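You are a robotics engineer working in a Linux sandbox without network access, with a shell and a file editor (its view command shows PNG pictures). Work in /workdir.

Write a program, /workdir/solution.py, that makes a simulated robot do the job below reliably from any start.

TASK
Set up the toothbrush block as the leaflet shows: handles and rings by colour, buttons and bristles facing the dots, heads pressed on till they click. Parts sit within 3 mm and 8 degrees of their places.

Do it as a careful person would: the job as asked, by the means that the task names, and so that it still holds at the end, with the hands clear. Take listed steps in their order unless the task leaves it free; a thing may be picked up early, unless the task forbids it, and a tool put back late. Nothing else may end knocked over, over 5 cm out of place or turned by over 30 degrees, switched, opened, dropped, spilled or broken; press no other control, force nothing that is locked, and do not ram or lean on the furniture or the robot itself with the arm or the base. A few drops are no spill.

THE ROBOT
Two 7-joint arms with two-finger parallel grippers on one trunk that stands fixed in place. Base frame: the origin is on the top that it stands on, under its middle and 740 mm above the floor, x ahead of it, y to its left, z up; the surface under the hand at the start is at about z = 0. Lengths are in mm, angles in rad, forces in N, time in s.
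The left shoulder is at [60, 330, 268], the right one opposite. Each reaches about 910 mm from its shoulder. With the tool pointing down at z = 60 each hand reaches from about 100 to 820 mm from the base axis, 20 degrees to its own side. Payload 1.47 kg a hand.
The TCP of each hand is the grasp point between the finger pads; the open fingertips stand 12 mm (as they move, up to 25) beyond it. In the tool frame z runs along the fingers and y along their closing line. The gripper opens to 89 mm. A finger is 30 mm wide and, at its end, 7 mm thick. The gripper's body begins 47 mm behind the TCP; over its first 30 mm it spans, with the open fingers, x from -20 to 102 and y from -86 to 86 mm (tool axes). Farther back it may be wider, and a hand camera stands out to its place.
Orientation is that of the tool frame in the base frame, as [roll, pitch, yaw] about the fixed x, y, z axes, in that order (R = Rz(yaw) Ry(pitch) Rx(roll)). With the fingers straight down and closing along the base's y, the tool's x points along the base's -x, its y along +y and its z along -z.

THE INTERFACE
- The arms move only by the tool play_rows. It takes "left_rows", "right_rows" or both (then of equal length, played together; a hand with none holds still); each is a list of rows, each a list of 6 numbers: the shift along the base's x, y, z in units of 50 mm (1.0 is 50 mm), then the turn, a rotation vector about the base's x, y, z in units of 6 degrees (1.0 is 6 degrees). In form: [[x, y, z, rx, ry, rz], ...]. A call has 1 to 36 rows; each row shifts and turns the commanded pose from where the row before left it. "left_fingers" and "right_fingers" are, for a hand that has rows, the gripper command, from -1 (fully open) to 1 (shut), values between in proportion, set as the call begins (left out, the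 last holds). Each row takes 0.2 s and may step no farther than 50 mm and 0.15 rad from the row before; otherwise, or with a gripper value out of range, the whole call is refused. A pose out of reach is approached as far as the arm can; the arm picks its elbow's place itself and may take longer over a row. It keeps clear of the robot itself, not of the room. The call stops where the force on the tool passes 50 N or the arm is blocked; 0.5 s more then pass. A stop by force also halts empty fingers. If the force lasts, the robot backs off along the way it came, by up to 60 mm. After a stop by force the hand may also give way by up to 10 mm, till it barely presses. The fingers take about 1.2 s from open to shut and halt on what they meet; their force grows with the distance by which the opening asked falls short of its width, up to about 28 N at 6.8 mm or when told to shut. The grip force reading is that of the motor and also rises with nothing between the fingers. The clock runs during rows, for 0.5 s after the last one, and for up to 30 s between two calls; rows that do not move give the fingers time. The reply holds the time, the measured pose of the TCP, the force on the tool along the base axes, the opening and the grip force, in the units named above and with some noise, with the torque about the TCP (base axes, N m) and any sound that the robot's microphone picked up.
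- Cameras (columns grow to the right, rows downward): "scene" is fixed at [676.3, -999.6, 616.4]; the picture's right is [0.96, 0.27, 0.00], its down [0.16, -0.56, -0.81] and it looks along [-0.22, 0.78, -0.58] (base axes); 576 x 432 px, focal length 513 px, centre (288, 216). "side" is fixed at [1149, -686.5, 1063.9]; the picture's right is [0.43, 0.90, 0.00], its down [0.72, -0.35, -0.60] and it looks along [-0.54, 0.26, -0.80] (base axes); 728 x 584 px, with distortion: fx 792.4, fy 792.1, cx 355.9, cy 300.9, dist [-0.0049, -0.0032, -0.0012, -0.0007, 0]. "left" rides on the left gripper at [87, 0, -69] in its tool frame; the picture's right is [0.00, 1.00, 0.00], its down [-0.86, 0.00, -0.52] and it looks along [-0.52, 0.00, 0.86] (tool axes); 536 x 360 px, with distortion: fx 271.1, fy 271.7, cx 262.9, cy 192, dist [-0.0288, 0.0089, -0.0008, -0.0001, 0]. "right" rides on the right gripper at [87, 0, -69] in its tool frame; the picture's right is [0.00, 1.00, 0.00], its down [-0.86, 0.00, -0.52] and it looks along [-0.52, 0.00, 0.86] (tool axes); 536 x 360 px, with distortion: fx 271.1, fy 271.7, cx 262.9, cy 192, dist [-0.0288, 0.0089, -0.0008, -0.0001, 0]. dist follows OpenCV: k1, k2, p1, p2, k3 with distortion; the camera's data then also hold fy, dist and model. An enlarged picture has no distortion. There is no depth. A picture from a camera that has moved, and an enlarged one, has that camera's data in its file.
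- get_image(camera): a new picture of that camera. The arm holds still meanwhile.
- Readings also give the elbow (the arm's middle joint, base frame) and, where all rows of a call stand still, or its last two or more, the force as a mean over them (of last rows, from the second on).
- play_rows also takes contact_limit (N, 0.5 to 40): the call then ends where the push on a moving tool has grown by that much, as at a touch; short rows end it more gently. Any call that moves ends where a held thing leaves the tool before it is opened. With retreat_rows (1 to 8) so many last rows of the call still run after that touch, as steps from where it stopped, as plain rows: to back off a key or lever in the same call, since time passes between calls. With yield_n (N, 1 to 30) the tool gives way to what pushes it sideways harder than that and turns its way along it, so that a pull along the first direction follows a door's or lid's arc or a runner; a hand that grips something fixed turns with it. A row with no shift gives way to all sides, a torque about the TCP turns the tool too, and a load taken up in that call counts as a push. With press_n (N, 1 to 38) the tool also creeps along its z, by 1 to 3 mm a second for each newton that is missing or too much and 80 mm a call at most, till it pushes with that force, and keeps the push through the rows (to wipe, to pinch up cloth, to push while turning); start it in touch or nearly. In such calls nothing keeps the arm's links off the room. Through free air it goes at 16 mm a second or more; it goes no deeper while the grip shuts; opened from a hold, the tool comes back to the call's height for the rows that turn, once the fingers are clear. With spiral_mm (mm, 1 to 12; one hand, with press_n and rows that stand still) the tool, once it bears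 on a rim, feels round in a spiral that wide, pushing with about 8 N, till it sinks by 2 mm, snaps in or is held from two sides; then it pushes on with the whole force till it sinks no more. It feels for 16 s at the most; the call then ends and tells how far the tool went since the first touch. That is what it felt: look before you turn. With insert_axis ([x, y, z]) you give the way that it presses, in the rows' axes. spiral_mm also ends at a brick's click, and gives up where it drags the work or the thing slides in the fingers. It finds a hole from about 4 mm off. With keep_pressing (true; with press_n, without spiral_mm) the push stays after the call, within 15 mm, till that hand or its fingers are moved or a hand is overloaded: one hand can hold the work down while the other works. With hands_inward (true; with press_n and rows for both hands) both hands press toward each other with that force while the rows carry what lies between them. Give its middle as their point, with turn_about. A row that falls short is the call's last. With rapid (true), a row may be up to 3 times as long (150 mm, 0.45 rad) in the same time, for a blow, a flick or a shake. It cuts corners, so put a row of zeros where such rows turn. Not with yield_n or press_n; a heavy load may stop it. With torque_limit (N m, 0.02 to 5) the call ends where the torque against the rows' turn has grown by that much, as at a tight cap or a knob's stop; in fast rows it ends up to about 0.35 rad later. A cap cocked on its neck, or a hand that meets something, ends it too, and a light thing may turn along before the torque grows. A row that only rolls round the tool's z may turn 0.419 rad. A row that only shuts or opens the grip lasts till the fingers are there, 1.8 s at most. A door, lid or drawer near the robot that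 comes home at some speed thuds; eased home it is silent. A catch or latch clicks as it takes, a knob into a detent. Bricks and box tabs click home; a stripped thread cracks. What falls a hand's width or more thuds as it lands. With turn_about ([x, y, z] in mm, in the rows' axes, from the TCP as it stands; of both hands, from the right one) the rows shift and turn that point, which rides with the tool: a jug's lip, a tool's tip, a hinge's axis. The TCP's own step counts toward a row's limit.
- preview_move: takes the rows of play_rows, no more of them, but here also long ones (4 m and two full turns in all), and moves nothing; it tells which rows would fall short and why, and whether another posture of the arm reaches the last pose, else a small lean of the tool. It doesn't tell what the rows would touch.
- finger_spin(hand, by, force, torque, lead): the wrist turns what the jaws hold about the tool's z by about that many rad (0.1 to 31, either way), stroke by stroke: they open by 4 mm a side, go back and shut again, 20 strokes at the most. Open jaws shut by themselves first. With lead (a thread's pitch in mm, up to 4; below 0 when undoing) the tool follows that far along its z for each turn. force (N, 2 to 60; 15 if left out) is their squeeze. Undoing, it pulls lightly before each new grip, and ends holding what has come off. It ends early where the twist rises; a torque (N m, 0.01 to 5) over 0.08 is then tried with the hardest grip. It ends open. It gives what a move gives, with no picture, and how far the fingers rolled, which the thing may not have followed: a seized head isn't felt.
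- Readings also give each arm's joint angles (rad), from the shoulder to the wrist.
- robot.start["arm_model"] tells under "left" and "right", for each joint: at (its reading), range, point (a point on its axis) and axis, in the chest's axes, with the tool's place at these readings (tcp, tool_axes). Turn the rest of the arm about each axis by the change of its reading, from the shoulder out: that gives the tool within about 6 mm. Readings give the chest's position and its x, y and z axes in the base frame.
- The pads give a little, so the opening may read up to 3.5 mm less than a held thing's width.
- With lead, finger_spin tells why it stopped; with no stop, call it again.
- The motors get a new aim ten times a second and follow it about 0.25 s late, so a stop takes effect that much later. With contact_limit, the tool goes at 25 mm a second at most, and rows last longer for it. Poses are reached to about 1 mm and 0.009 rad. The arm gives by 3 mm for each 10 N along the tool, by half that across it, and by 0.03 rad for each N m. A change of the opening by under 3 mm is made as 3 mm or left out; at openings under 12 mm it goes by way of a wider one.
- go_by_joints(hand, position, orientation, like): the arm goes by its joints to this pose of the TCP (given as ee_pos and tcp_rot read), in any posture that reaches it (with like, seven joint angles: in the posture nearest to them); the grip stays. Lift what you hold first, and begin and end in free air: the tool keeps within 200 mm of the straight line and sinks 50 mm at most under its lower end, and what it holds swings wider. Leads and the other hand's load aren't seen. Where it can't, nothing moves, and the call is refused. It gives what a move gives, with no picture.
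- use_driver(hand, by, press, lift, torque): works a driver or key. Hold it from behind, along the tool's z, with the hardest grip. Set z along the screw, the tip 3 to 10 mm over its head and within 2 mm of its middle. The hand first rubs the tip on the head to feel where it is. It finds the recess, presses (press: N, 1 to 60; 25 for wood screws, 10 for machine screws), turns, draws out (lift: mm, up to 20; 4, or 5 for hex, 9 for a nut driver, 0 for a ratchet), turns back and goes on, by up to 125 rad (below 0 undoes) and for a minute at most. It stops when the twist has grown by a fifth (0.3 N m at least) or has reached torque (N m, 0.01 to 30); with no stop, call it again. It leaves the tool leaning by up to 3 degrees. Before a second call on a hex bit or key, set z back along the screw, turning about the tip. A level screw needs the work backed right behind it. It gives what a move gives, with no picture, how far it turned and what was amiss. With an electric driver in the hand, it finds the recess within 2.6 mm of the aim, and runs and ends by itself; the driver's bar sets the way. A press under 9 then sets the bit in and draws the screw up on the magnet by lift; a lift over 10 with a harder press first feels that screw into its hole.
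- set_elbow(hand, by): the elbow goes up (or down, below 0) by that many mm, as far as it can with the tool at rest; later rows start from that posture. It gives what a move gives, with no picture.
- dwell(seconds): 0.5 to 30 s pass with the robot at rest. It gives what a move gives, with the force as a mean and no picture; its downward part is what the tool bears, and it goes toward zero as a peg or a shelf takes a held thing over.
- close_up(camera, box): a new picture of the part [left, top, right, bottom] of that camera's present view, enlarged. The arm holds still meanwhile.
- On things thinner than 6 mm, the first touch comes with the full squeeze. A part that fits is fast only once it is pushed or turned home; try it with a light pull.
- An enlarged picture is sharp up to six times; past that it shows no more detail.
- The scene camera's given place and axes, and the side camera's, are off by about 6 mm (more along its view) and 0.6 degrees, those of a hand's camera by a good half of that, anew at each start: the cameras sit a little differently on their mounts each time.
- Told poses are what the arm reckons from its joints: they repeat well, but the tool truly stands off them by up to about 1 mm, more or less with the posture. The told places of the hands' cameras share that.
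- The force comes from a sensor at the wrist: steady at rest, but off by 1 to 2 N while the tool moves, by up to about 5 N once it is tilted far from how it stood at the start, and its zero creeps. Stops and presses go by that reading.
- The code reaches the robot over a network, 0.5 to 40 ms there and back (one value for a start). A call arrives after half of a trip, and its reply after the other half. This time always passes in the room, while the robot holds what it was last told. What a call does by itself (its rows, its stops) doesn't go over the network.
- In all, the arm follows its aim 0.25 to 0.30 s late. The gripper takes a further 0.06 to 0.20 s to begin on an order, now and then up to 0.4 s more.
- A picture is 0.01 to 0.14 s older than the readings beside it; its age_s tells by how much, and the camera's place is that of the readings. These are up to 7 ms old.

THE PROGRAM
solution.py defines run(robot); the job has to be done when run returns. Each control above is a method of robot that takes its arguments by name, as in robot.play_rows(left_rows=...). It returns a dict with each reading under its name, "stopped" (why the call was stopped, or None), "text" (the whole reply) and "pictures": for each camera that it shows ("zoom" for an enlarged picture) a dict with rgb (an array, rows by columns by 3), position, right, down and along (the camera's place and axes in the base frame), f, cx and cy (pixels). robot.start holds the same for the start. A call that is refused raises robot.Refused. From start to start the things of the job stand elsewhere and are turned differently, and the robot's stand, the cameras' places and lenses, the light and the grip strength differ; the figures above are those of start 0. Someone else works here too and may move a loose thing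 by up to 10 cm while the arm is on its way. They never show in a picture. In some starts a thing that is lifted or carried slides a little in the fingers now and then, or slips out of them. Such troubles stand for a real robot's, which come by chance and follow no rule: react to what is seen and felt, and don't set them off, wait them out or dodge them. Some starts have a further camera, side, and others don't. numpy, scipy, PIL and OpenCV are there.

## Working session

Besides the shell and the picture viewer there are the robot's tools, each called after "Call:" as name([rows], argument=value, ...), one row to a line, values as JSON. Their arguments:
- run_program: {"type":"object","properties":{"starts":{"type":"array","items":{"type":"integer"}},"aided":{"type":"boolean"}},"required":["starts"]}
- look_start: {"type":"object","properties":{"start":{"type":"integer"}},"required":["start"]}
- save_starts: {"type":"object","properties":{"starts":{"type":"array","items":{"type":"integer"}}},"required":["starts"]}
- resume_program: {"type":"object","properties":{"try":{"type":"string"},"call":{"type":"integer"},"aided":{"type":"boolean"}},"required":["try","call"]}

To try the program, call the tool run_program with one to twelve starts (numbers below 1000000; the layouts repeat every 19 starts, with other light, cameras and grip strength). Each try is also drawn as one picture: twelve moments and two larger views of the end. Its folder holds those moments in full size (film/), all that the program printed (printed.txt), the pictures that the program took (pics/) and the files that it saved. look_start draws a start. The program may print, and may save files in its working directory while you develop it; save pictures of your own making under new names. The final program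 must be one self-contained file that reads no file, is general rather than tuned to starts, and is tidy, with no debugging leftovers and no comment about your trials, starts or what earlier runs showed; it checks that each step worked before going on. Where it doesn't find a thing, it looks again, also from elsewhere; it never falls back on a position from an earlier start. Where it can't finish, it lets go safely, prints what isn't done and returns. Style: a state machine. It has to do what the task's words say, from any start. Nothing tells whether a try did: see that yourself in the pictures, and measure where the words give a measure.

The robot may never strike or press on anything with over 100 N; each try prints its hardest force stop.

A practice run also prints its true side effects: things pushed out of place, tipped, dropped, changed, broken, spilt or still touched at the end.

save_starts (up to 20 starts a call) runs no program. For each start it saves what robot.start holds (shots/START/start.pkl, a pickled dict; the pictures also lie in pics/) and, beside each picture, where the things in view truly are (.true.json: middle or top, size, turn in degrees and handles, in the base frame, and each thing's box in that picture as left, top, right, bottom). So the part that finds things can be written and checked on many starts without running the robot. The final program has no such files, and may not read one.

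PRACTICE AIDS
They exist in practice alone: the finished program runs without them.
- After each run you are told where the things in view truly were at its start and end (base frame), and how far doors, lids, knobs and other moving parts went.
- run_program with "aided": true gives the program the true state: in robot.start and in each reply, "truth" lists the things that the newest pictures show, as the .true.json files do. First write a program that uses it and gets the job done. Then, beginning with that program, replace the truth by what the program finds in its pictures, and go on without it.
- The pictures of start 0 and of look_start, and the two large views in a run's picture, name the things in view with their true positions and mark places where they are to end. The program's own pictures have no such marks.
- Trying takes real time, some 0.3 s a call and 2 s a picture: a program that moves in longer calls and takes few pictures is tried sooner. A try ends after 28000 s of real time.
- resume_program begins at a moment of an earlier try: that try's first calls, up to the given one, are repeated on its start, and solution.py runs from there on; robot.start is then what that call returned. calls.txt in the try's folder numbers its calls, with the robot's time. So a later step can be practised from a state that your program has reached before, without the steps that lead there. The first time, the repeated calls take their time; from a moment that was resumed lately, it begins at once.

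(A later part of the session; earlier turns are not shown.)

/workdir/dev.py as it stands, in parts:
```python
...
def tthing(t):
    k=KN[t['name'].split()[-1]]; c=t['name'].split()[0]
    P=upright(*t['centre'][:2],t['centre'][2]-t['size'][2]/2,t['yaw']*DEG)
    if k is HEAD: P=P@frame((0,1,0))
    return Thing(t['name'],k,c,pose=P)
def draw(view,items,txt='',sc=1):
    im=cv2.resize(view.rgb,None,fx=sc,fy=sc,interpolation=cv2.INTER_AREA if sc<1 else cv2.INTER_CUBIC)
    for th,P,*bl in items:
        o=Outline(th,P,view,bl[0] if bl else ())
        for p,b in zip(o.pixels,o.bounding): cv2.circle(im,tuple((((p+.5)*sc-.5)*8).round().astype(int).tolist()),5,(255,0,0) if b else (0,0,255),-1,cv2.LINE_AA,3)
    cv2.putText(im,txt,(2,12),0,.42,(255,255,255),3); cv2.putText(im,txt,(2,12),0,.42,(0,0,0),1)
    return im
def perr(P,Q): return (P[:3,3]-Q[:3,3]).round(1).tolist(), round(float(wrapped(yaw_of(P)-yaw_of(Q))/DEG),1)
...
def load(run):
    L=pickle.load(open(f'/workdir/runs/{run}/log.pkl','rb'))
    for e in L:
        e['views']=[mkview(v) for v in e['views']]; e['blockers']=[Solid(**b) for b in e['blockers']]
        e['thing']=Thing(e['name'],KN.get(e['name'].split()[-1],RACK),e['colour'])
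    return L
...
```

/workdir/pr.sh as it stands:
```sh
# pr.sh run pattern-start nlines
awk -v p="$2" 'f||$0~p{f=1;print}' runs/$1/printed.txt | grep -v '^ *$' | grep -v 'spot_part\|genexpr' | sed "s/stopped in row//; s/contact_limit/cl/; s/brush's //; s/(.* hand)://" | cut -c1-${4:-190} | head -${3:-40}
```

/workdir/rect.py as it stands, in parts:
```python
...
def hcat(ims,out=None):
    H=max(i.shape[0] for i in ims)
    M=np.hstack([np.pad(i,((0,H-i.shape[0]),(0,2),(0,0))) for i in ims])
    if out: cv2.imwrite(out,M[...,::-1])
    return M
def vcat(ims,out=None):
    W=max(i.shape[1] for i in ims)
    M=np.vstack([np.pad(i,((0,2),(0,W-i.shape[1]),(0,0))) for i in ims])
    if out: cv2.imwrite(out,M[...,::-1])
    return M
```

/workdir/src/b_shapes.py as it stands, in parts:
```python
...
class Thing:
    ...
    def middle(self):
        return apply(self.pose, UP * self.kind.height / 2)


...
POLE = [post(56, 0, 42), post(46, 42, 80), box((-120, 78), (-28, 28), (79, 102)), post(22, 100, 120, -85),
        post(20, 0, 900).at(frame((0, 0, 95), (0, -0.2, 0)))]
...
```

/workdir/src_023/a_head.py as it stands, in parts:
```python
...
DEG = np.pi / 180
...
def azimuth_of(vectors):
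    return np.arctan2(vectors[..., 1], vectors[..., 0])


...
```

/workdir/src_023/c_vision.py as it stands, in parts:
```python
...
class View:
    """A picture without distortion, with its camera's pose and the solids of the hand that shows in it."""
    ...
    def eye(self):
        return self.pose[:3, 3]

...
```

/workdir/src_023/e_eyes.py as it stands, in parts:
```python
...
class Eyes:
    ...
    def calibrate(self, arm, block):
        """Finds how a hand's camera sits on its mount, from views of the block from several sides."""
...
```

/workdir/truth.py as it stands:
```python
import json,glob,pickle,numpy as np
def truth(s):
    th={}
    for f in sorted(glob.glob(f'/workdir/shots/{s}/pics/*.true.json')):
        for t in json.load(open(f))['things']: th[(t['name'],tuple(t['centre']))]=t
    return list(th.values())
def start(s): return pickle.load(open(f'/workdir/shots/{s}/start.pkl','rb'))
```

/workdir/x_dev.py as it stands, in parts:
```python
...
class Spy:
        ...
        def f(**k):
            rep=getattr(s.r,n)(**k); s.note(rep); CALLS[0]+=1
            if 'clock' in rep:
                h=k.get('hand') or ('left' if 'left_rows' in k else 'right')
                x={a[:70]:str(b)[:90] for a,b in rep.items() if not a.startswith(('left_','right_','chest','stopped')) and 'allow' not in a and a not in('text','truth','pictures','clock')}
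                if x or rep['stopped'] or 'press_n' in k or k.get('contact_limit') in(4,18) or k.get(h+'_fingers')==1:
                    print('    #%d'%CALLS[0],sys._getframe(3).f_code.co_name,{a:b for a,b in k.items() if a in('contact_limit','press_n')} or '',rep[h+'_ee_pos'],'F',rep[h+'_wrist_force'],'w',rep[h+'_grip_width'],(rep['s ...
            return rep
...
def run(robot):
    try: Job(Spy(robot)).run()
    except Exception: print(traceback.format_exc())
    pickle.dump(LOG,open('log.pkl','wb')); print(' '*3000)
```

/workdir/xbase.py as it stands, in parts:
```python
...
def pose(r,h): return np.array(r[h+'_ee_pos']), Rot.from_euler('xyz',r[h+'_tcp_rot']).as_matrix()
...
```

```bash
cd /workdir; python3 dg.py '024_*'
```

```text
== runs/024_start13
| teha#61 R1.5/12 [-0.7 -0.4 0. ] y-0.7  | piha#104 R0.9/0 [ 0.4 -0.2 0. ] y0.3  | teri#149 R2.3/0 [-0. 0.9 -0.1] y45.0  | piri#182 R1.3/0 
  !PICK: the pink ring is not where it was expected
 | piri#231 R1.2/0 [-0. 0.7 -0. ] y44.1  | tehe#268 R2.2/0 [ 0.1 -0.4 4.6] y-3.3 PRESS snap27 [-0. 0.6 -0.2] y-3.9  | pihe#338 R2.1/0 snap@ [-0.1 -0. 0.5] y0.4  | teco#381 R0.9/0 [0. 0.2 1.4] y131.6  | pico#422 R0.8/0 [-0.5 0.1 0.5] y60.0  | tu#459 R2.3/12 [-0.9 0.4 0. ] y-0.5  | be#499 R0.9/0 [-0.2 -0.4 0. ] y1.8  
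  !The block is set up.
== runs/024_start14
| teha#57 R0.9/0 [-0.3 0.3 0. ] y-0.0  | piha#96 R0.9/0 [-0.4 0. 0. ] y-0.0  | teri#130 R1.2/0 [ 0.6 -0.6 -0.5] y-160.7  | piri#160 R2.0/0 [ 0.3 -0.9 -0.4] y-11.1  | tehe#191 R2.2/0 [0.2 0.1 4.7] y0.6 PRESS snap27 [ 0.1 0.7 -0.1] y1.0  | pihe#263 R2.2/0 [ 0.5 -0.3 5.2] y-1.5 PRESS snap33 [-0.1 0.7 -0.3] y-3.2  | teco#339 R0.8/0 [ 0.2 -0.5 0.9] y-139.2  | pico#379 R0.9/0 [-1.8 -0.3 0.7] y111.0  | tu#414 R5.8/24 
  !PICK: the right hand did not get to its goal (stopped in row 9 (right hand): the force on the tool changed by as much as was asked; the commanded pose now lies on the row
 | tu#454 R9.5/35 
  !PLACE: the tube does not go into its seat
 thud@ | tu#572 R8.8/24 
  !PICK: the right hand did not get to its goal (stopped in row 9 (right hand): the force on the tool changed by as much as was asked; the commanded pose now lies on the row
 | tu#611 R10.1/24 [1. 0. 0.] y-177.3  | be#651 R1.2/0 [-0.3 1.3 0. ] y-30.8  
  !The block is set up.
== runs/024_start15
| teha#56 L0.9/0 [ 0.3 -0.1 0. ] y-0.5  | piha#100 L0.8/0 [-0.1 -0.4 0. ] y1.4  | teri#140 L10.8/24 [ 0.4 0.7 -0.3] y-124.5  | piri#177 L4.2/12 [-0.7 0.2 -0.2] y-169.7  | tehe#212 L2.3/0 [-0.1 -0.3 4.2] y-1.6 PRESS snap20 [-0.1 -0.2 0.2] y-1.2  | pihe#270 L2.3/0 [1.1 0.2 5.5] y-2.0 PRESS snap33 [-0.6 -0. -0. ] y1.3  | teco#349 L2.4/24 [0.1 0.2 0.6] y-129.3  | pico#386 L1.3/0 [-0.4 0. 0.6] y-80.5  | tu#429 L2.3/12 [ 0.1 -0.7 0. ] y-0.0  | be#467 L1.0/0 [ 0.5 -0.7 0. ] y69.1  
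  !The block is set up.
== runs/024_start16
| teha#38 R1.5/12 [-0.1 -0.3 0. ] y0.5  | piha#77 R1.6/12 thud@ 
  !PICK: the pink handle is not where it was expected
  !MEASURE: the pink handle is not where it was expected
 | piha#154 R1.7/12 [-0.6 0.2 0. ] y-0.1  | teri#191 R1.2/0 [-0.5 0.7 0.2] y69.3  | piri#227 R2.4/12 
  !PICK: the pink ring is not where it was expected
 | piri#262 R2.8/12 [-0.2 1. 0.3] y99.3  | tehe#293 R2.2/0 [ 1.1 -0.3 5.5] y1.5 PRESS snap27 [-0.5 -0. 0.5] y0.8  | pihe#361 R2.2/0 [ 0.1 -0.7 5.8] y0.1 PRESS snap27 [0.3 0.8 0.5] y-3.0  | teco#427 R0.9/0 [0.3 1.4 0.5] y-8.5  | pico#463 R1.5/12 [0.2 0.9 0.6] y21.3  | tu#500 R2.3/12 [0.5 0.7 0. ] y178.7  | be#539 R0.9/0 [0.3 1. 0. ] y6.1  
  !The block is set up.
== runs/024_start17
| teha#60 R2.5/24 [ 0.3 -1.1 0. ] y-2.2  | piha#103 R0.9/0 [-0.1 -0.8 0. ] y1.3  | teri#135 R1.3/0 [-0.3 -0.5 -0.2] y-26.9  | piri#168 R1.2/0 [-0.7 -0.5 -0.5] y0.3  | tehe#206 R2.2/0 [0.2 0.9 4. ] y-4.2 PRESS snap27 [-0.1 0.4 -0.1] y0.1  | pihe#278 R2.2/0 [0. 0.7 1.8] y3.6 PRESS snap20 [-0.4 0.7 -0.3] y6.4 TURN | pihe#339 R0.8/0 [-0.5 0.8 -0. ] y6.1  | teco#367 R0.8/0 [-0.3 -0. 0.9] y-1.9  | pico#402 R0.9/0 [-0.2 -1.2 0.3] y40.8  | tu#443 R2.2/12 [ 0.7 -1. 0. ] y0.3  | be#482 R1.6/12 [-0.5 -0.3 0. ] y-131.6  
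  !The block is set up.
== runs/024_start18
| teha#57 R1.5/12 [-0.2 -1.5 0. ] y0.3  | piha#99 R1.5/12 [-0.2 -1.3 0. ] y-61.6 PLAN | piha#132 R1.9/0 [-1.5 -0.6 0. ] y1.1  | teri#169 R1.2/0 [0.4 0.1 0.4] y29.8  | piri#208 R1.2/0 [ 0.4 -0.6 0.9] y-5.5  | tehe#246 R2.2/0 [0.9 1.5 7. ] y-2.9 PRESS snap33 [0.6 1.7 1.3] y5.4 TURN | tehe#317 R0.8/0 [2.2 0.9 4.7] y-2.1  | pihe#355 R2.2/0 [1.7 1.5 6.7] y3.6 PRESS snap27 [1.1 0.5 1.1] y7.7  | teco#432 R0.8/0 [-0.5 -0. 0.4] y55.8  | pico#471 R1.8/12 [ 0. -1.9 0.2] y71.8  | tu#515 R2.3/12 [ 0.5 -0.2 0. ] y-0.3  | be#553 R0.9/0 [-0.1 -1.6 0. ] y25.6  
  !The block is set up.
== runs/024_start6
| teha#53 R0.8/0 [ 0.5 -0.2 0. ] y-0.2  | piha#95 R2.5/12 [ 0.5 -0.3 0. ] y1.1  | teri#129 R1.3/0 [ 1. -0.5 -0.4] y121.1  | piri#168 R1.2/0 [ 0.5 0.1 -0.1] y50.4  | tehe#202 R2.2/0 [-0. 1. 5.3] y-2.2 PRESS snap27 [-0.5 0.6 -0.1] y-4.6  | pihe#272 R2.2/0 [-0.5 -1.7 4.3] y3.5 PRESS snap20 [-1.8 0. -0.2] y1.2  | teco#342 R0.9/0 [-0.4 0.8 0.7] y61.6  | pico#382 R0.9/0 [-0.3 -0.1 1.3] y19.7  | tu#421 R2.3/12 [0.4 0.2 0. ] y-179.9  | be#455 R0.9/0 [ 0.3 -0.8 0. ] y-9.5  
  !The block is set up.
== runs/024_start7
| teha#37 L0.9/0 [-0.1 -0.3 0. ] y1.7  | piha#74 L0.8/0 [ 0.4 -0. 0. ] y0.5  | teri#111 L3.1/0 [-0.3 -0.2 0.7] y-79.3  | piri#155 L14.8/9RELAY | piri#187 L1.2/0 [-1.2 0.3 0.5] y-163.6  | tehe#227 L2.9/12 [-0.1 0.5 6.1] y0.6 PRESS snap33 [-0.5 0.3 0.5] y-2.0  | pihe#303 L3.0/12 [0.4 0.2 3.9] y18.4 PRESS snap20 [-0.2 0.5 0.5] y-1.1 TURN | pihe#369 L0.8/0 [-1.4 -2.3 -2.4] y65.9 TURN | pihe#397 L0.9/0 [0.1 0.2 0.7] y-1.7 TURN | pihe#426 L0.8/0 [ 0.7 -2.5 -2.4] y108.6 TURN | pihe#456 L1.1/0 [0.3 1. 0.7] y-0.5 TURN | pihe#490 L0.8/0 [-0.3 0.4 0.5] y0.1  | teco#521 L0.8/0 [-0.1 -0.3 1.1] y-111.7  | pico#559 L2.4/24 [-0.9 0.4 1.1] y-42.3  | tu#601 L5.9/24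 
  !PICK: the left hand did not get to its goal (stopped in row 8 (left hand): the force on the tool changed by as much as was asked; the commanded pose now lies on the row's
 | tu#648 L6.8/45 
  !PICK: the fingers closed to 0.0 mm on the tube
 | tu#702 L13.5/84RELAY | tu#730 L9.7/53 [0.7 0.4 0. ] y-7.0 PLAN | tu#768 R6.7/35 
  !PICK: the right arm finds no clear way
 [-1.1 0. 0. ] y-6.8 PLAN | tu#828 L9.8/35 
  !PICK: the left hand did not get to its goal (stopped in row 13 (left hand): the force on the tool changed by as much as was asked; the commanded pose now lies on the row'
 [-0.7 -1.5 0. ] y173.0 PLAN | tu#881 L10.3/35 
  !PICK: the left hand did not get to its goal (stopped in row 9 (left hand): the force on the tool changed by as much as was asked; the commanded pose now lies on the row's
  !MEASURE: the tube is not where it was expected
  !MEASURE: the tube is not where it was expected
  !Not done: tube, beaker
== runs/024_start8
| teha#106 R2.0/12 [ 0.3 -0.2 0. ] y1.0  | piha#150 R0.9/0 [-0.5 0.7 0. ] y3.4  | teri#194 R2.1/0 [-0.2 -0.3 -0.3] y-129.7  | piri#231 R1.2/0 [-0.5 0.1 -0.3] y-147.5  | tehe#271 R2.4/0 [1.2 0.2 5.9] y-0.3 PRESS snap33 [-0.2 -0. -0. ] y0.7  | pihe#344 R2.3/0 snap@ [0.2 0.4 0.6] y3.8  | teco#393 R0.8/0 [-0.4 -0.6 0.9] y-98.2  | pico#428 R0.9/0 [ 0.2 -1.1 0.9] y-141.3  | tu#469 R2.3/12 [0.3 0.5 0. ] y-0.3  | be#511 R1.0/0 [-1. 0. 0.] y19.5  
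  !The block is set up.
```

```bash
cd /workdir && sh pr.sh 024_start16 "MAKE_PLAN pink handle" 12; echo; sh pr.sh 024_start18 "MEASURE teal handle #9" 30; echo;  sh pr.sh 024_start18 "PRESS teal" 50 | grep -v '    #'
```

```text
MAKE_PLAN pink handle #77 304s
  plan right 1.6 (100, 26.5, 10, 0, None, 9) lean 12 [ 0.9 -0.9  0.   2.6  0.2  1.6  1. ] [ 0.3 -0.2  0.   2.1  0.1  1.5  0.4] 
PICK pink handle #77 305s
  [27] #80 touch_up pink handle 1 p0.78 s0.80 sh1.00 d -0.1 -0.1 0.0 err 0.1 -0.5 0.0 y-0.5 t0.0/0
  [28] #82 touch_up pink handle 1 p0.62 s0.78 sh1.00 d -0.1 -0.3 0.0 err 0.0 -0.8 0.0 y-0.5 t0.0/0
    #91 grasp  [145.4, -158.0, 114.7] F [0.0, -0.2, 0.3] w 26.4  
    #93 move  [145.1, -157.2, 269.6] F [-0.1, 0.0, -0.1] w 0.0  7  the held thing left the tool {'heard': 'thud'}
PICK: the pink handle is not where it was expected
RECOVER pink handle #93 324s
REVIEW pink handle #95 327s
  [29] #97 confirm block 1 p0.86 s0.99 sh0.91 d -0.6 0.4 0.0 err -0.4 0.2 0.0 y-0.1 t0.0/0
  [30] #99 confirm teal handle 1 p0.86 s0.79 sh0.85 d -0.4 -0.4 0.0 err -1.1 0.2 0.0 y-0.2 t0.0/0

MEASURE teal handle #92 317s
  [29] #94 measure pink handle 1 p0.85 s0.77 sh1.00 d 2.5 1.3 0.0 err 3.8 -2.3 -0.0 y-115.4 t0.8/0
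  [30] #97 measure pink handle 2 p0.80 s0.63 sh1.00 d -0.8 1.7 0.7 err 3.2 -1.1 0.7 y-89.3 t0.6/0
  [31] #99 measure pink handle 3 p0.82 s0.68 sh1.00 d 0.0 -0.2 0.4 err 3.3 -1.2 1.1 y62.0 t0.5/0
MAKE_PLAN pink handle #99 347s
  plan right 1.5 (100, 26.5, 10, 0, None, 9) lean 12 [ 1.3 -0.8  0.   2.5  0.1  1.7  0.5] [ 0.5 -0.7  0.   2.4 -0.   1.6 -0.1] 
PICK pink handle #99 347s
  [32] #102 touch_up pink handle 1 p0.80 s0.65 sh1.00 d -0.4 -0.6 0.0 err 2.8 -1.8 0.0 y62.0 t0.0/0
  [33] #104 touch_up pink handle 1 p0.78 s0.61 sh1.00 d -1.0 0.6 0.0 err 1.8 -1.2 0.0 y62.0 t0.0/0
    #111 grasp  [90.4, -132.6, 113.2] F [0.2, -0.1, 0.0] w 27.3  
PLACE pink handle #113 367s
  [34] #117 see_held pink handle 2 p0.85 s0.84 sh0.79 d -0.3 0.5 0.7 err 0.5 -1.3 1.1 y62.8 t0.2/0
  [35] #117 see_load block 2 p0.93 s0.87 sh0.30 d -1.1 -0.2 0.0 err 0.4 -2.2 0.0 y0.6 t0.0/0
  [36] #120 see_held pink handle 2 p0.85 s0.81 sh0.79 d -0.1 -0.4 -0.1 err 1.0 -0.8 0.8 y62.8 t0.3/0
  [37] #120 see_load block 2 p0.91 s0.84 sh0.27 d -0.1 0.2 0.0 err 0.3 -2.0 0.0 y0.6 t0.0/0
    #122 insert {'cl': 4} [256.9, -221.6, 120.5] F [0.0, -0.5, 0.5] w 27.3  29  TOUCH 
MEASURE pink handle #126 392s
  [38] #128 measure pink handle 1 p0.87 s0.73 sh0.84 d 1.2 -0.9 0.0 err 1.3 -1.9 0.9 y-45.0 t0.6/0
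  [39] #130 measure pink handle 2 p0.85 s0.71 sh0.86 d -2.1 -1.0 -1.3 err -0.1 -2.7 -0.4 y2.5 t0.6/0
  [40] #132 measure pink handle 3 p0.88 s0.72 sh0.87 d 0.4 -1.0 0.5 err 0.3 -3.1 0.1 y1.0 t1.0/0
  seat [-0.2 -1.3  0. ] y-61.6 State.PLAN
MAKE_PLAN pink handle #132 418s
  plan right 1.9 (100, 26.5, 10, 0, None, 9) lean 0 [ 0.5 -0.9  0.   2.6 -0.   1.5  1. ] [ 0.5 -0.9  0.   2.6 -0.   1.5 -0.1] 
PICK pink handle #132 420s
  [41] #135 touch_up pink handle 1 p0.85 s0.64 sh0.85 d 0.4 0.0 0.0 err 0.7 -3.1 -0.0 y1.0 t0.0/0
  [42] #137 touch_up pink handle 1 p0.85 s0.64 sh0.85 d -0.4 1.2 0.0 err 0.3 -2.0 -0.0 y1.0 t0.0/0
    #141 grasp  [254.4, -224.0, 120.6] F [0.5, 0.1, -0.1] w 27.3  
PLACE pink handle #143 436s
  [43] #147 see_held pink handle 2 p0.87 s0.89 sh0.83 d 0.6 0.4 1.2 err 0.7 -1.6 0.2 y0.3 t0.5/1
  [44] #147 see_load block 2 p0.94 s0.77 sh0.28 d 0.5 -0.4 0.0 err 0.9 -2.4 0.0 y0.6 t0.0/0

PRESS teal head #282 654s
  [79] #286 touch_up teal head 1 p0.58 s0.51 sh1.00 d -0.2 -0.1 0.0 err 1.6 -2.2 0.8 y1.0 t0.0/1
MEASURE teal head #307 694s
  [80] #309 measure teal head 1 p0.59 s0.86 sh0.98 d -0.2 -0.5 0.0 err 0.5 -2.7 -0.1 y0.8 t1.6/1
  [81] #311 measure teal head 2 p0.56 s0.78 sh1.00 d 0.8 0.3 1.3 err 1.5 -2.6 1.2 y0.5 t1.5/1
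  [82] #313 measure teal handle 1 p0.99 s0.82 sh0.52 d 1.4 1.8 -0.0 err 2.2 -2.9 -0.0 y0.8 t0.7/0
  [83] #315 measure teal handle 2 p0.96 s0.75 sh0.52 d -0.2 -2.9 0.7 err 2.0 -3.2 0.6 y-2.6 t1.2/0
  [84] #317 measure teal handle 3 p0.88 s0.61 sh0.52 d -1.2 0.1 -2.4 err 1.7 -3.2 -1.7 y-7.9 t1.3/0
  seat [0.6 1.7 1.3] y5.4 State.TURN
TURN teal head #317 717s
MAKE_PLAN teal head #317 717s
  plan right 0.8 (9, 15, 5, 0, None, 9) lean 0 [ 0.6 -1.2  0.   2.9 -0.   1.5 -0.1] [ 0.6 -1.2  0.   2.9 -0.   1.5  0. ] 
  [85] #321 touch_up teal head 1 p0.31 s0.62 sh1.00 d 0.1 1.0 0.0 err 1.6 -1.6 1.1 y0.5 t0.0/1
  [86] #323 touch_up teal head 1 p0.31 s0.56 sh1.00 d -0.6 -0.5 0.0 err 1.1 -2.1 1.1 y0.5 t0.0/1
MEASURE teal head #337 739s
  [87] #341 measure teal head 1 p0.64 s0.86 sh1.00 d -0.1 -2.1 0.0 err 1.1 -2.4 1.2 y-1.5 t1.3/1
  [88] #344 measure teal head 2 p0.60 s0.83 sh1.00 d 0.1 -0.1 0.1 err 1.1 -2.4 1.3 y0.2 t1.3/1
  [89] #346 measure teal handle 1 p0.93 s0.77 sh0.51 d -11.0 1.3 0.2 err -3.8 -1.5 -0.0 y175.7 t4.0/0
  [90] #348 measure teal handle 2 p0.95 s0.72 sh0.52 d 12.4 -3.7 0.1 err 2.6 -3.2 0.2 y-3.2 t1.1/0
  [91] #351 measure teal handle 3 p0.85 s0.53 sh0.53 d -2.1 0.2 -3.5 err -0.0 -2.6 -3.3 y-0.7 t1.5/0
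  seat [2.2 0.9 4.7] y-2.1 State.MEASURE
MEASURE teal head #351 769s
  [92] #353 measure pink head 1 p0.88 s0.93 sh1.00 d -2.6 -0.6 0.0 err -1.1 -2.5 0.3 y0.3 t0.9/0
  [93] #355 measure pink head 2 p0.79 s0.85 sh0.93 d 0.6 0.9 -1.5 err -0.5 -1.6 -1.1 y0.2 t1.0/0
MAKE_PLAN pink head #355 782s
  plan right 2.2 (9, 15, 5, 0, None, 9) lean 0 [-0.1 -0.3  0.   2.4 -0.   1.   0.7] [ 0.5 -0.9  0.   2.8 -0.   1.3 -0.1] 
PICK pink head #355 782s
  [94] #358 touch_up pink head 1 p0.82 s0.50 sh1.00 d 1.3 0.4 0.0 err 0.8 -1.3 0.3 y0.2 t0.0/0
  [95] #360 touch_up pink head 1 p0.74 s0.68 sh0.99 d 0.1 0.9 0.0 err 0.9 -0.4 0.3 y0.2 t0.0/0
PLACE pink head #366 799s
  [96] #370 see_held pink head 2 p0.45 s0.81 sh0.32 d -0.4 0.5 1.2 err 0.8 -0.3 1.5 y-0.5 t0.3/1
  [97] #370 see_load pink ring 2 p0.71 s0.66 sh1.00 d 0.0 0.3 0.0 err 0.7 -1.8 0.9 y0.0 t0.0/0
  [98] #373 see_held pink head 2 p0.38 s0.78 sh0.32 d 0.0 -0.0 -0.1 err 1.4 -1.1 2.1 y-0.5 t0.4/1
  [99] #373 see_load pink ring 2 p0.68 s0.73 sh0.96 d -0.2 0.1 0.0 err 0.5 -1.7 0.9 y0.0 t0.0/0
MEASURE pink head #384 836s
  [100] #386 measure pink head 1 p0.46 s0.80 sh1.00 d -1.0 -0.3 -0.0 err 1.6 -2.0 1.4 y2.7 t1.1/1
  [101] #390 measure pink head 2 p0.62 s0.81 sh1.00 d -0.3 -0.1 -0.9 err 1.2 -2.1 0.6 y0.3 t1.2/1
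  seat [1.7 1.5 6.7] y3.6 State.PRESS
```

```bash
cd /workdir && sh pr.sh 024_start7 "PRESS pink" 62 | grep -v '    #' | cut -c1-130; echo; sh pr.sh 024_start14 "MAKE_PLAN tube" 100 | grep -v confirm | cut -c1-170 | head -60
```

```text
PRESS pink head #338 767s
  [84] #342 touch_up pink head 1 p0.52 s0.65 sh1.00 d -0.1 0.8 0.0 err 0.9 0.7 0.8 y24.9 t0.0/1
MEASURE pink head #356 801s
  [85] #358 measure pink head 1 p0.60 s0.87 sh1.00 d -0.6 -0.1 0.0 err -0.4 0.3 -0.2 y-3.2 t0.6/0
  [86] #360 measure pink head 2 p0.69 s0.84 sh1.00 d 0.3 -0.1 0.5 err -0.0 0.2 0.3 y0.2 t0.5/0
  [87] #362 measure pink handle 1 p1.00 s0.87 sh0.52 d -2.0 -1.0 -0.0 err -0.1 -1.2 -0.0 y6.0 t0.2/0
  [88] #366 measure pink handle 2 p0.93 s0.87 sh0.49 d 0.9 1.4 -1.3 err 1.0 0.9 -1.3 y23.2 t0.5/0
  [89] #369 measure pink handle 3 p0.93 s0.83 sh0.61 d 0.4 1.0 1.6 err 0.6 0.8 0.2 y0.3 t0.5/0
  seat [-0.2  0.5  0.5] y-1.1 State.TURN
TURN pink head #369 832s
MAKE_PLAN pink head #369 832s
  plan left 0.8 (9, 15, 5, 0, None, 9) lean 0 [-0.  -0.7  0.   2.6 -0.   1.2 -0.1] [-0.  -0.7  0.   2.6 -0.   1.2 -0.1] 
  [90] #373 touch_up pink head 1 p0.54 s0.66 sh1.00 d -0.7 0.2 0.0 err -0.7 0.4 0.3 y0.2 t0.0/0
  [91] #375 touch_up pink head 1 p0.46 s0.72 sh1.00 d 0.4 -0.1 0.0 err -0.3 0.2 0.3 y0.2 t0.0/0
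MEASURE pink head #387 853s
  [92] #389 measure pink head 1 p0.39 s0.84 sh1.00 d 0.5 0.2 -0.0 err 0.1 0.1 0.3 y-0.4 t0.7/0
  [93] #392 measure pink head 2 p0.35 s0.86 sh1.00 d -0.1 -0.3 0.1 err 0.0 -0.4 0.4 y1.6 t0.9/0
  [94] #394 measure pink handle 1 p0.86 s0.80 sh0.57 d -2.7 0.2 0.0 err -0.6 0.3 0.0 y-5.2 t1.2/0
  [95] #397 measure pink handle 2 p0.96 s0.88 sh0.59 d 1.4 -0.3 3.8 err -1.8 0.7 3.9 y-65.3 t0.8/0
  seat [-1.4 -2.3 -2.4] y65.9 State.TURN
TURN pink head #397 875s
MAKE_PLAN pink head #397 875s
  plan left 0.9 (9, 15, 5, 0, None, 9) lean 0 [-0.  -0.7  0.   2.6 -0.   1.2  0. ] [-0.  -0.7  0.   2.6 -0.   1.2 -1.1] 
  [96] #400 touch_up pink head 1 p0.60 s0.71 sh1.00 d -0.3 0.4 0.0 err -0.2 0.0 0.4 y1.6 t0.0/0
  [97] #402 touch_up pink head 1 p0.61 s0.71 sh1.00 d -0.2 -0.0 0.0 err -0.5 0.0 0.4 y1.6 t0.0/0
MEASURE pink head #412 898s
  [98] #414 measure pink head 1 p0.53 s0.88 sh1.00 d -0.6 0.3 -0.0 err 0.4 0.1 0.4 y-0.1 t0.4/0
  [99] #416 measure pink head 2 p0.62 s0.87 sh1.00 d 0.1 -0.1 0.1 err 0.6 0.0 0.5 y0.4 t0.4/0
  [100] #419 measure pink handle 1 p1.00 s0.75 sh0.55 d 1.5 -1.3 -0.0 err 0.1 -1.4 3.0 y-87.7 t0.7/0
  [101] #423 measure pink handle 2 p0.95 s0.94 sh0.50 d 0.1 0.4 -3.0 err 1.4 0.5 -0.0 y2.7 t0.6/0
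  [102] #426 measure pink handle 3 p0.98 s0.83 sh0.60 d 0.2 0.8 0.2 err 0.9 0.3 0.2 y1.1 t0.3/0
  seat [0.1 0.2 0.7] y-1.7 State.TURN
TURN pink head #426 927s
MAKE_PLAN pink head #426 927s
  plan left 0.8 (9, 15, 5, 0, None, 9) lean 0 [-0.  -0.7  0.   2.6 -0.   1.2  0. ] [-0.  -0.7  0.   2.6 -0.   1.2  0.1] 
  [103] #430 touch_up pink head 1 p0.56 s0.82 sh1.00 d -0.4 0.4 0.0 err 0.2 0.4 0.5 y0.4 t0.0/0
  [104] #432 touch_up pink head 1 p0.59 s0.86 sh1.00 d 0.3 -0.3 0.0 err 0.6 0.0 0.5 y0.4 t0.0/0
MEASURE pink head #446 953s
  [105] #448 measure pink head 1 p0.75 s0.81 sh1.00 d 0.3 0.3 0.0 err 0.3 -0.0 0.5 y-0.1 t0.7/0
  [106] #451 measure pink head 2 p0.55 s0.78 sh1.00 d -0.1 -0.2 -0.1 err 0.2 -0.3 0.5 y0.4 t0.8/0
  [107] #453 measure pink handle 1 p1.00 s0.81 sh0.54 d -3.0 0.8 0.0 err -1.4 0.2 0.0 y-110.2 t1.4/0
  [108] #456 measure pink handle 2 p0.99 s0.84 sh0.60 d 2.0 -0.5 4.5 err -2.5 0.7 4.5 y-109.2 t1.0/0
  seat [ 0.7 -2.5 -2.4] y108.6 State.TURN
TURN pink head #456 976s
MAKE_PLAN pink head #456 976s
  plan left 1.1 (9, 15, 5, 0, None, 9) lean 0 [-0.  -0.7  0.   2.6 -0.   1.2  2.1] [-0.  -0.7  0.   2.6 -0.   1.2  0.2] 
  [109] #461 touch_up pink head 1 p0.82 s0.74 sh1.00 d -0.2 -0.9 0.0 err 0.1 -1.2 0.5 y0.4 t0.0/0
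  [110] #463 touch_up pink head 1 p0.80 s0.68 sh1.00 d 0.2 0.1 0.0 err 0.2 -1.0 0.5 y0.4 t0.0/0
MEASURE pink head #476 1008s
  [111] #478 measure pink head 1 p0.67 s0.40 sh0.92 d 5.3 7.8 0.0 err 5.4 5.1 0.5 y117.7 t2.1/0
  [112] #482 measure pink head 2 p0.65 s0.82 sh1.00 d -5.6 -5.7 0.1 err 0.4 -0.3 0.6 y-0.7 t0.7/0
  [113] #484 measure pink handle 1 p1.00 s1.00 sh0.09 d 0.6 1.4 0.0 err -1.8 1.4 3.0 y-164.2 t0.3/0
  [114] #488 measure pink handle 2 p0.99 s0.92 sh0.60 d 1.9 -0.8 -0.9 err -0.4 0.9 2.1 y-1.6 t0.6/0
  [115] #490 measure pink handle 3 p0.99 s0.93 sh0.61 d -0.0 0.3 -0.7 err -0.4 0.9 1.4 y-0.2 t0.3/0

MAKE_PLAN tube #414 923s
  plan right 5.8 (62, 36, 6, -8, 1.5707963267948966, 9) lean 24 [ 1.8 -0.9  0.   2.6 -0.1  1.8 -0.2] [ 0.2 -0.7  0.   2.6  0.4  1.3  1.4] 
PICK tube #414 925s
  [116] #418 touch_up tube 1 p0.84 s0.66 sh1.00 d 0.1 -0.0 0.0 err -0.6 0.4 0.0 y-1.2 t0.0/0
  [117] #420 touch_up tube 1 p0.82 s0.67 sh1.00 d 0.7 -0.2 0.0 err 0.2 0.2 0.0 y-1.2 t0.0/0
    #422 move {'cl': 5} [56.8, -205.2, 148.0] F [1.1, 0.5, -0.9] w 45.1  9  TOUCH 
PICK: the right hand did not get to its goal  the force on the tool changed by as much as was asked; the commanded pose now lies on the row's line, as far along as the to
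RECOVER tube #422 935s
REVIEW tube #426 941s
SURVEY tube #449 964s
MEASURE tube #449 964s
  [129] #452 measure tube 1 p0.80 s0.80 sh1.00 d 1.1 -0.1 -0.0 err -0.2 0.1 -0.0 y-0.7 t0.4/0
  [130] #454 measure tube 2 p0.84 s0.78 sh1.00 d 0.0 0.2 -0.2 err -0.2 0.3 -0.2 y-0.1 t0.4/0
MAKE_PLAN tube #454 974s
  plan right 9.5 (62, 36, 6, -8, 1.5707963267948966, 9) lean 35 [ 1.8 -0.7  0.   2.6 -0.1  1.9 -0.2] [ 1.  -0.3  0.   2.3 -0.4  1.6 -0.7] 
PICK tube #454 977s
  [131] #457 touch_up tube 1 p0.88 s0.65 sh0.61 d 0.6 -0.1 0.0 err 0.4 0.2 0.0 y-0.1 t0.0/0
  [132] #459 touch_up tube 1 p0.81 s0.66 sh1.00 d 0.5 -0.7 0.0 err 0.9 -0.6 0.0 y-0.1 t0.0/0
    #464 grasp  [58.3, -204.3, 72.0] F [1.3, -0.3, 2.8] w 32.4  
PLACE tube #466 995s
  [133] #470 see_held tube 2 p0.46 s0.49 sh0.46 d -1.2 -0.6 -1.2 err -0.7 -1.4 -0.5 y0.1 t0.1/0
  [134] #470 see_load block 2 p0.87 s0.90 sh0.54 d 0.5 0.5 0.0 err 0.0 0.3 -0.0 y-0.1 t0.0/0
  [135] #473 see_held tube 2 p0.50 s0.52 sh0.46 d -0.1 -0.1 -0.3 err -1.0 -1.7 -1.0 y0.1 t0.2/0
  [136] #473 see_load block 2 p0.84 s0.81 sh0.42 d 0.0 0.4 0.0 err 0.0 0.7 -0.0 y-0.1 t0.0/0
    #479 insert {'cl': 4} [297.2, -144.5, 101.7] F [0.2, 0.5, 0.7] w 32.4  7  TOUCH 
  [137] #482 see_held tube 2 p0.51 s0.50 sh0.46 d 0.1 -0.7 0.0 err -1.1 -2.3 -0.8 y0.1 t0.3/0
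  [138] #482 see_load block 2 p0.84 s0.82 sh0.40 d -0.1 -0.4 0.0 err -0.1 0.4 -0.0 y-0.1 t0.0/0
    #483 insert {'cl': 4} [297.4, -144.6, 101.8] F [0.7, 0.4, 0.6] w 32.4  6  TOUCH 
  [139] #486 see_held tube 2 p0.51 s0.51 sh0.46 d -0.0 -0.1 0.0 err -1.2 -2.4 -0.6 y0.1 t0.3/0
  [140] #486 see_load block 2 p0.84 s0.83 sh0.40 d 0.1 0.0 0.0 err -0.0 0.4 -0.0 y-0.1 t0.0/0
    #492 insert {'cl': 4} [298.1, -144.7, 101.9] F [0.5, 0.3, 0.4] w 32.4  5  TOUCH 
  [141] #495 see_held tube 2 p0.53 s0.52 sh0.46 d -0.2 0.3 -0.0 err -1.0 -1.7 -0.3 y0.1 t0.3/0
  [142] #495 see_load block 2 p0.83 s0.81 sh0.39 d -0.1 0.2 0.0 err -0.1 0.6 -0.0 y-0.1 t0.0/0
    #501 insert {'cl': 4} [297.3, -143.6, 101.8] F [0.5, 0.7, 0.6] w 32.4  6  TOUCH 
  [143] #504 see_held tube 2 p0.52 s0.51 sh0.46 d 0.6 -0.2 0.0 err -0.9 -2.0 -1.3 y0.1 t0.3/0
  [144] #504 see_load block 2 p0.83 s0.82 sh0.40 d 0.4 0.0 0.0 err 0.2 0.6 -0.0 y-0.1 t0.0/0
    #510 insert {'cl': 4} [295.6, -144.7, 101.7] F [1.0, 0.5, 0.3] w 32.4  6  TOUCH 
  [145] #513 see_held tube 2 p0.51 s0.52 sh0.46 d 0.2 -0.8 0.0 err -0.4 -3.0 -1.9 y0.1 t0.3/0
  [146] #513 see_load block 2 p0.84 s0.83 sh0.40 d -0.2 0.1 0.0 err 0.1 0.7 -0.0 y-0.1 t0.0/0
    #519 insert {'cl': 4} [296.4, -144.7, 102.0] F [0.5, 0.4, 0.7] w 32.4  6  TOUCH 
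  [147] #522 see_held tube 2 p0.51 s0.53 sh0.46 d -0.2 0.5 -0.0 err -0.7 -2.8 -0.6 y0.1 t0.3/0
  [148] #522 see_load block 2 p0.84 s0.84 sh0.40 d -0.1 -0.2 0.0 err -0.1 0.4 -0.0 y-0.1 t0.0/0
    #528 insert {'cl': 4} [297.8, -144.9, 101.9] F [0.9, 0.1, 0.2] w 32.4  5  TOUCH 
  [149] #531 see_held tube 2 p0.52 s0.50 sh0.46 d -0.6 0.8 -0.0 err -0.6 -2.1 -1.0 y0.1 t0.1/0
  [150] #531 see_load block 2 p0.83 s0.81 sh0.40 d 0.0 0.4 0.0 err -0.0 0.8 -0.0 y-0.1 t0.0/0
PLACE: the tube does not go into its seat
RECOVER tube #531 1074s
    #532 recover  [298.0, -144.9, 104.3] F [0.8, 0.5, -0.8] w 32.4  
  [151] #538 see_held tube 2 p0.49 s0.54 sh0.46 d 0.4 0.1 -0.6 err -0.1 -2.8 -1.1 y-0.1 t0.3/0
    #539 move {'cl': 4} [59.3, -203.0, 80.7] F [0.8, 0.6, -0.5] w 32.4  
    #540 set_down {'cl': 3} [59.2, -202.7, 71.6] F [1.0, 0.3, 0.3] w 32.4  14  TOUCH 
    #544 let_go  [59.3, -202.9, 268.5] F [0.8, 0.5, 0.1] w 88.3  {'heard': 'thud'}
REVIEW tube #544 1098s
SURVEY tube #567 1121s
MEASURE tube #567 1121s
  [163] #570 measure tube 1 p0.81 s0.71 sh1.00 d -0.7 2.2 0.0 err -0.3 -0.4 -1.5 y-0.8 t0.5/0
  [164] #572 measure tube 2 p0.85 s0.77 sh1.00 d 0.2 1.1 1.6 err -0.1 0.9 0.1 y-0.3 t0.4/0
MAKE_PLAN tube #572 1129s
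  plan right 8.8 (62, 36, 6, -8, 1.5707963267948966, 9) lean 24 [ 1.8 -0.9  0.   2.6 -0.1  1.8 -0.2] [ 0.9 -0.4  0.   2.4 -0.3  1.5 -0.8] 
PICK tube #572 1131s
```

```bash
cd /workdir && ls runs/024_start18/pics | head -24 | tr '\n' ' '; cat > t25.py <<'E'
from dev import *
import types,re
def pic(f):
    d=json.load(open(f[:-4]+'.json')); d['rgb']=cv2.imread(f)[...,::-1]; return d
def blocktruth(run):
    n=int(run.split('start')[1])%19
    return [t for t in truth(n)+truth(n+19) if t['name'].endswith('block')][0]
def recal(run,out=None):
    fs=[f for f in sorted(glob.glob(f'runs/{run}/pics/*zoom.png'))][:4]
    t=blocktruth(run); block=tthing(t); T=block.pose.copy()
    it=iter(fs); views=[]
    class E(Eyes):
        def face(s,*a,**k): pass
        def zoom(s,arm,*a): v=View(pic(next(it)),np.eye(4),89); views.append(v); return v
    room=types.SimpleNamespace(solids=lambda *a:POLE)
    arm=types.SimpleNamespace(mount=None)
    res=[]; ls=least_squares
    globals()['least_squares']=lambda *a,**k:res.append(ls(*a,**k)) or res[-1]
    try: E(None,room).calibrate(arm,block)
    finally: globals()['least_squares']=ls
    b=res[0]
    print(run,'mount',b.x[:3].round(1),(b.x[3:6]/DEG).round(2),'rms %.2f'%(np.sqrt(np.mean(b.fun[6:]**2))*30),perr(block.pose,T),'az',[round(azimuth_of(v.eye-block.middle())/DEG) for v in views],'toolaz',[round(azimuth_of(v.tool[:3,0])/DEG) for v in views])
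    if out:
        ims=[draw(v,[(block,block.pose)]) for v in views]; vcat([hcat(ims[:2]),hcat(ims[2:])],out)
    return views,block,T
if __name__=='__main__':
    for r in sorted(glob.glob('runs/024_*')+glob.glob('runs/017_*')): recal(r[5:],'pics/m.png' if '18' in r else None)
E
python3 t25.py
```

```text
000_left.json 000_left.png 000_right.json 000_right.png 000_scene.json 000_scene.png 000_side.json 000_side.png 003_scene.json 003_scene.png 004_side.json 004_side.png 005_left.json 005_left.png 006_right.json 006_right.png 011_zoom.json 011_zoom.png 014_zoom.json 014_zoom.png 016_zoom.json 016_zoom.png 019_zoom.json 019_zoom.png Traceback (most recent call last):
  File "/workdir/t25.py", line 27, in <module>
    for r in sorted(glob.glob('runs/024_*')+glob.glob('runs/017_*')): recal(r[5:],'pics/m.png' if '18' in r else None)
                                                                      ~~~~~^^^^^^^^^^^^^^^^^^^^^^^^^^^^^^^^^^^^^^^^^^^
  File "/workdir/t25.py", line 21, in recal
    b=res[0]
      ~~~^^^
IndexError: list index out of range
```

View /workdir/pics/m.png

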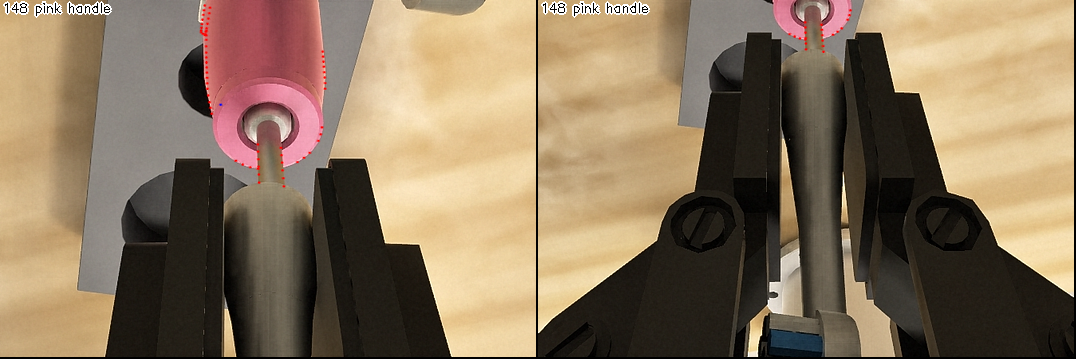

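```bash
cd /workdir && sed -i "s/globals()\['least_squares'\]/dev.least_squares/; s/^import types,re/import types,re,dev/" t25.py && python3 t25.py
```

```text
017_start1 mount [-0.4 -0.3  4. ] [ 0.02 -0.18  0.05] rms 0.18 ([-0.0, -0.6, 0.0], 0.1) az [151, -59, 45, -134] toolaz [150, -60, 45, -135]
017_start14 mount [-4.6  2.7 -6.1] [-0.33 -0.04 -0.05] rms 0.11 ([-0.4, -0.0, 0.0], -0.2) az [-86, 96, 2, -177] toolaz [-90, 90, 0, -180]
017_start15 mount [-1.4  0.9  1. ] [ 0.02 -0.19 -0.39] rms 0.17 ([-0.5, -0.8, 0.0], 0.1) az [62, -117, 165, -14] toolaz [60, -120, -164, 17]
017_start3 mount [2.5 0.  2.9] [ 0.11  0.08 -0.16] rms 0.15 ([0.1, 0.6, 0.0], -0.4) az [132, -2, -106, 59] toolaz [135, 0, -105, 60]
017_start7 mount [ 0.5 -0.9 -4.5] [-0.06  0.04 -0.04] rms 0.15 ([0.3, 0.2, 0.0], 0.0) az [88, -91, 0, -165] toolaz [90, -90, 0, -133]
017_start9 mount [-2.7  2.4  4.3] [-0.21 -0.06  0.03] rms 0.26 ([-0.6, 0.7, 0.0], -0.5) az [136, -11, -118, 62] toolaz [135, -15, -120, 60]
024_start13 mount [-2.1  0.8  4.9] [ 0.03 -0.13 -0.06] rms 0.15 ([-0.3, -0.1, 0.0], -0.2) az [-119, 33, 135, -44] toolaz [-120, 30, 135, -45]
024_start14 mount [-4.6  2.6 -5.8] [-0.31 -0.03 -0.12] rms 0.15 ([-0.4, 0.1, 0.0], -0.1) az [-86, 96, 2, -177] toolaz [-90, 90, 0, 180]
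024_start15 mount [-1.4  1.   1.1] [ 0.02 -0.22 -0.28] rms 0.16 ([-0.4, -1.1, 0.0], -0.0) az [62, -118, 165, -14] toolaz [60, -120, -163, 17]
024_start16 mount [-0.8 -0.8 -5.8] [0.03 0.   0.02] rms 0.17 ([-0.0, 0.2, 0.0], -0.2) az [-135, 16, 121, -59] toolaz [-135, 15, 120, -60]
024_start17 mount [-1.7 -1.7  4.5] [ 0.17 -0.1  -0.31] rms 0.14 ([-0.8, -0.2, 0.0], 0.5) az [-90, 92, 0, 168] toolaz [-90, 90, 0, 134]
024_start18 mount [-4.1  1.5  3.8] [-0.15 -0.18 -0.43] rms 0.54 ([0.9, -3.2, 0.0], 0.6) az [-98, 81, -13, 168] toolaz [-105, 75, -15, 165]
024_start6 mount [ 2.4  0.3 -2. ] [ 0.21 -0.16  0.54] rms 0.29 ([0.2, -1.1, 0.0], -0.3) az [-124, 13, 119, -46] toolaz [-120, 15, 120, -45]
024_start7 mount [ 0.2 -1.  -4.5] [-0.08  0.07  0.06] rms 0.14 ([0.4, 0.3, 0.0], -0.1) az [88, -91, 0, -165] toolaz [90, -90, 0, -133]
024_start8 mount [-1.8  0.2  4.6] [-0.05 -0.08 -0.13] rms 0.15 ([0.5, -0.2, 0.0], 0.3) az [-116, 32, 135, -43] toolaz [-120, 30, 135, -45]
```

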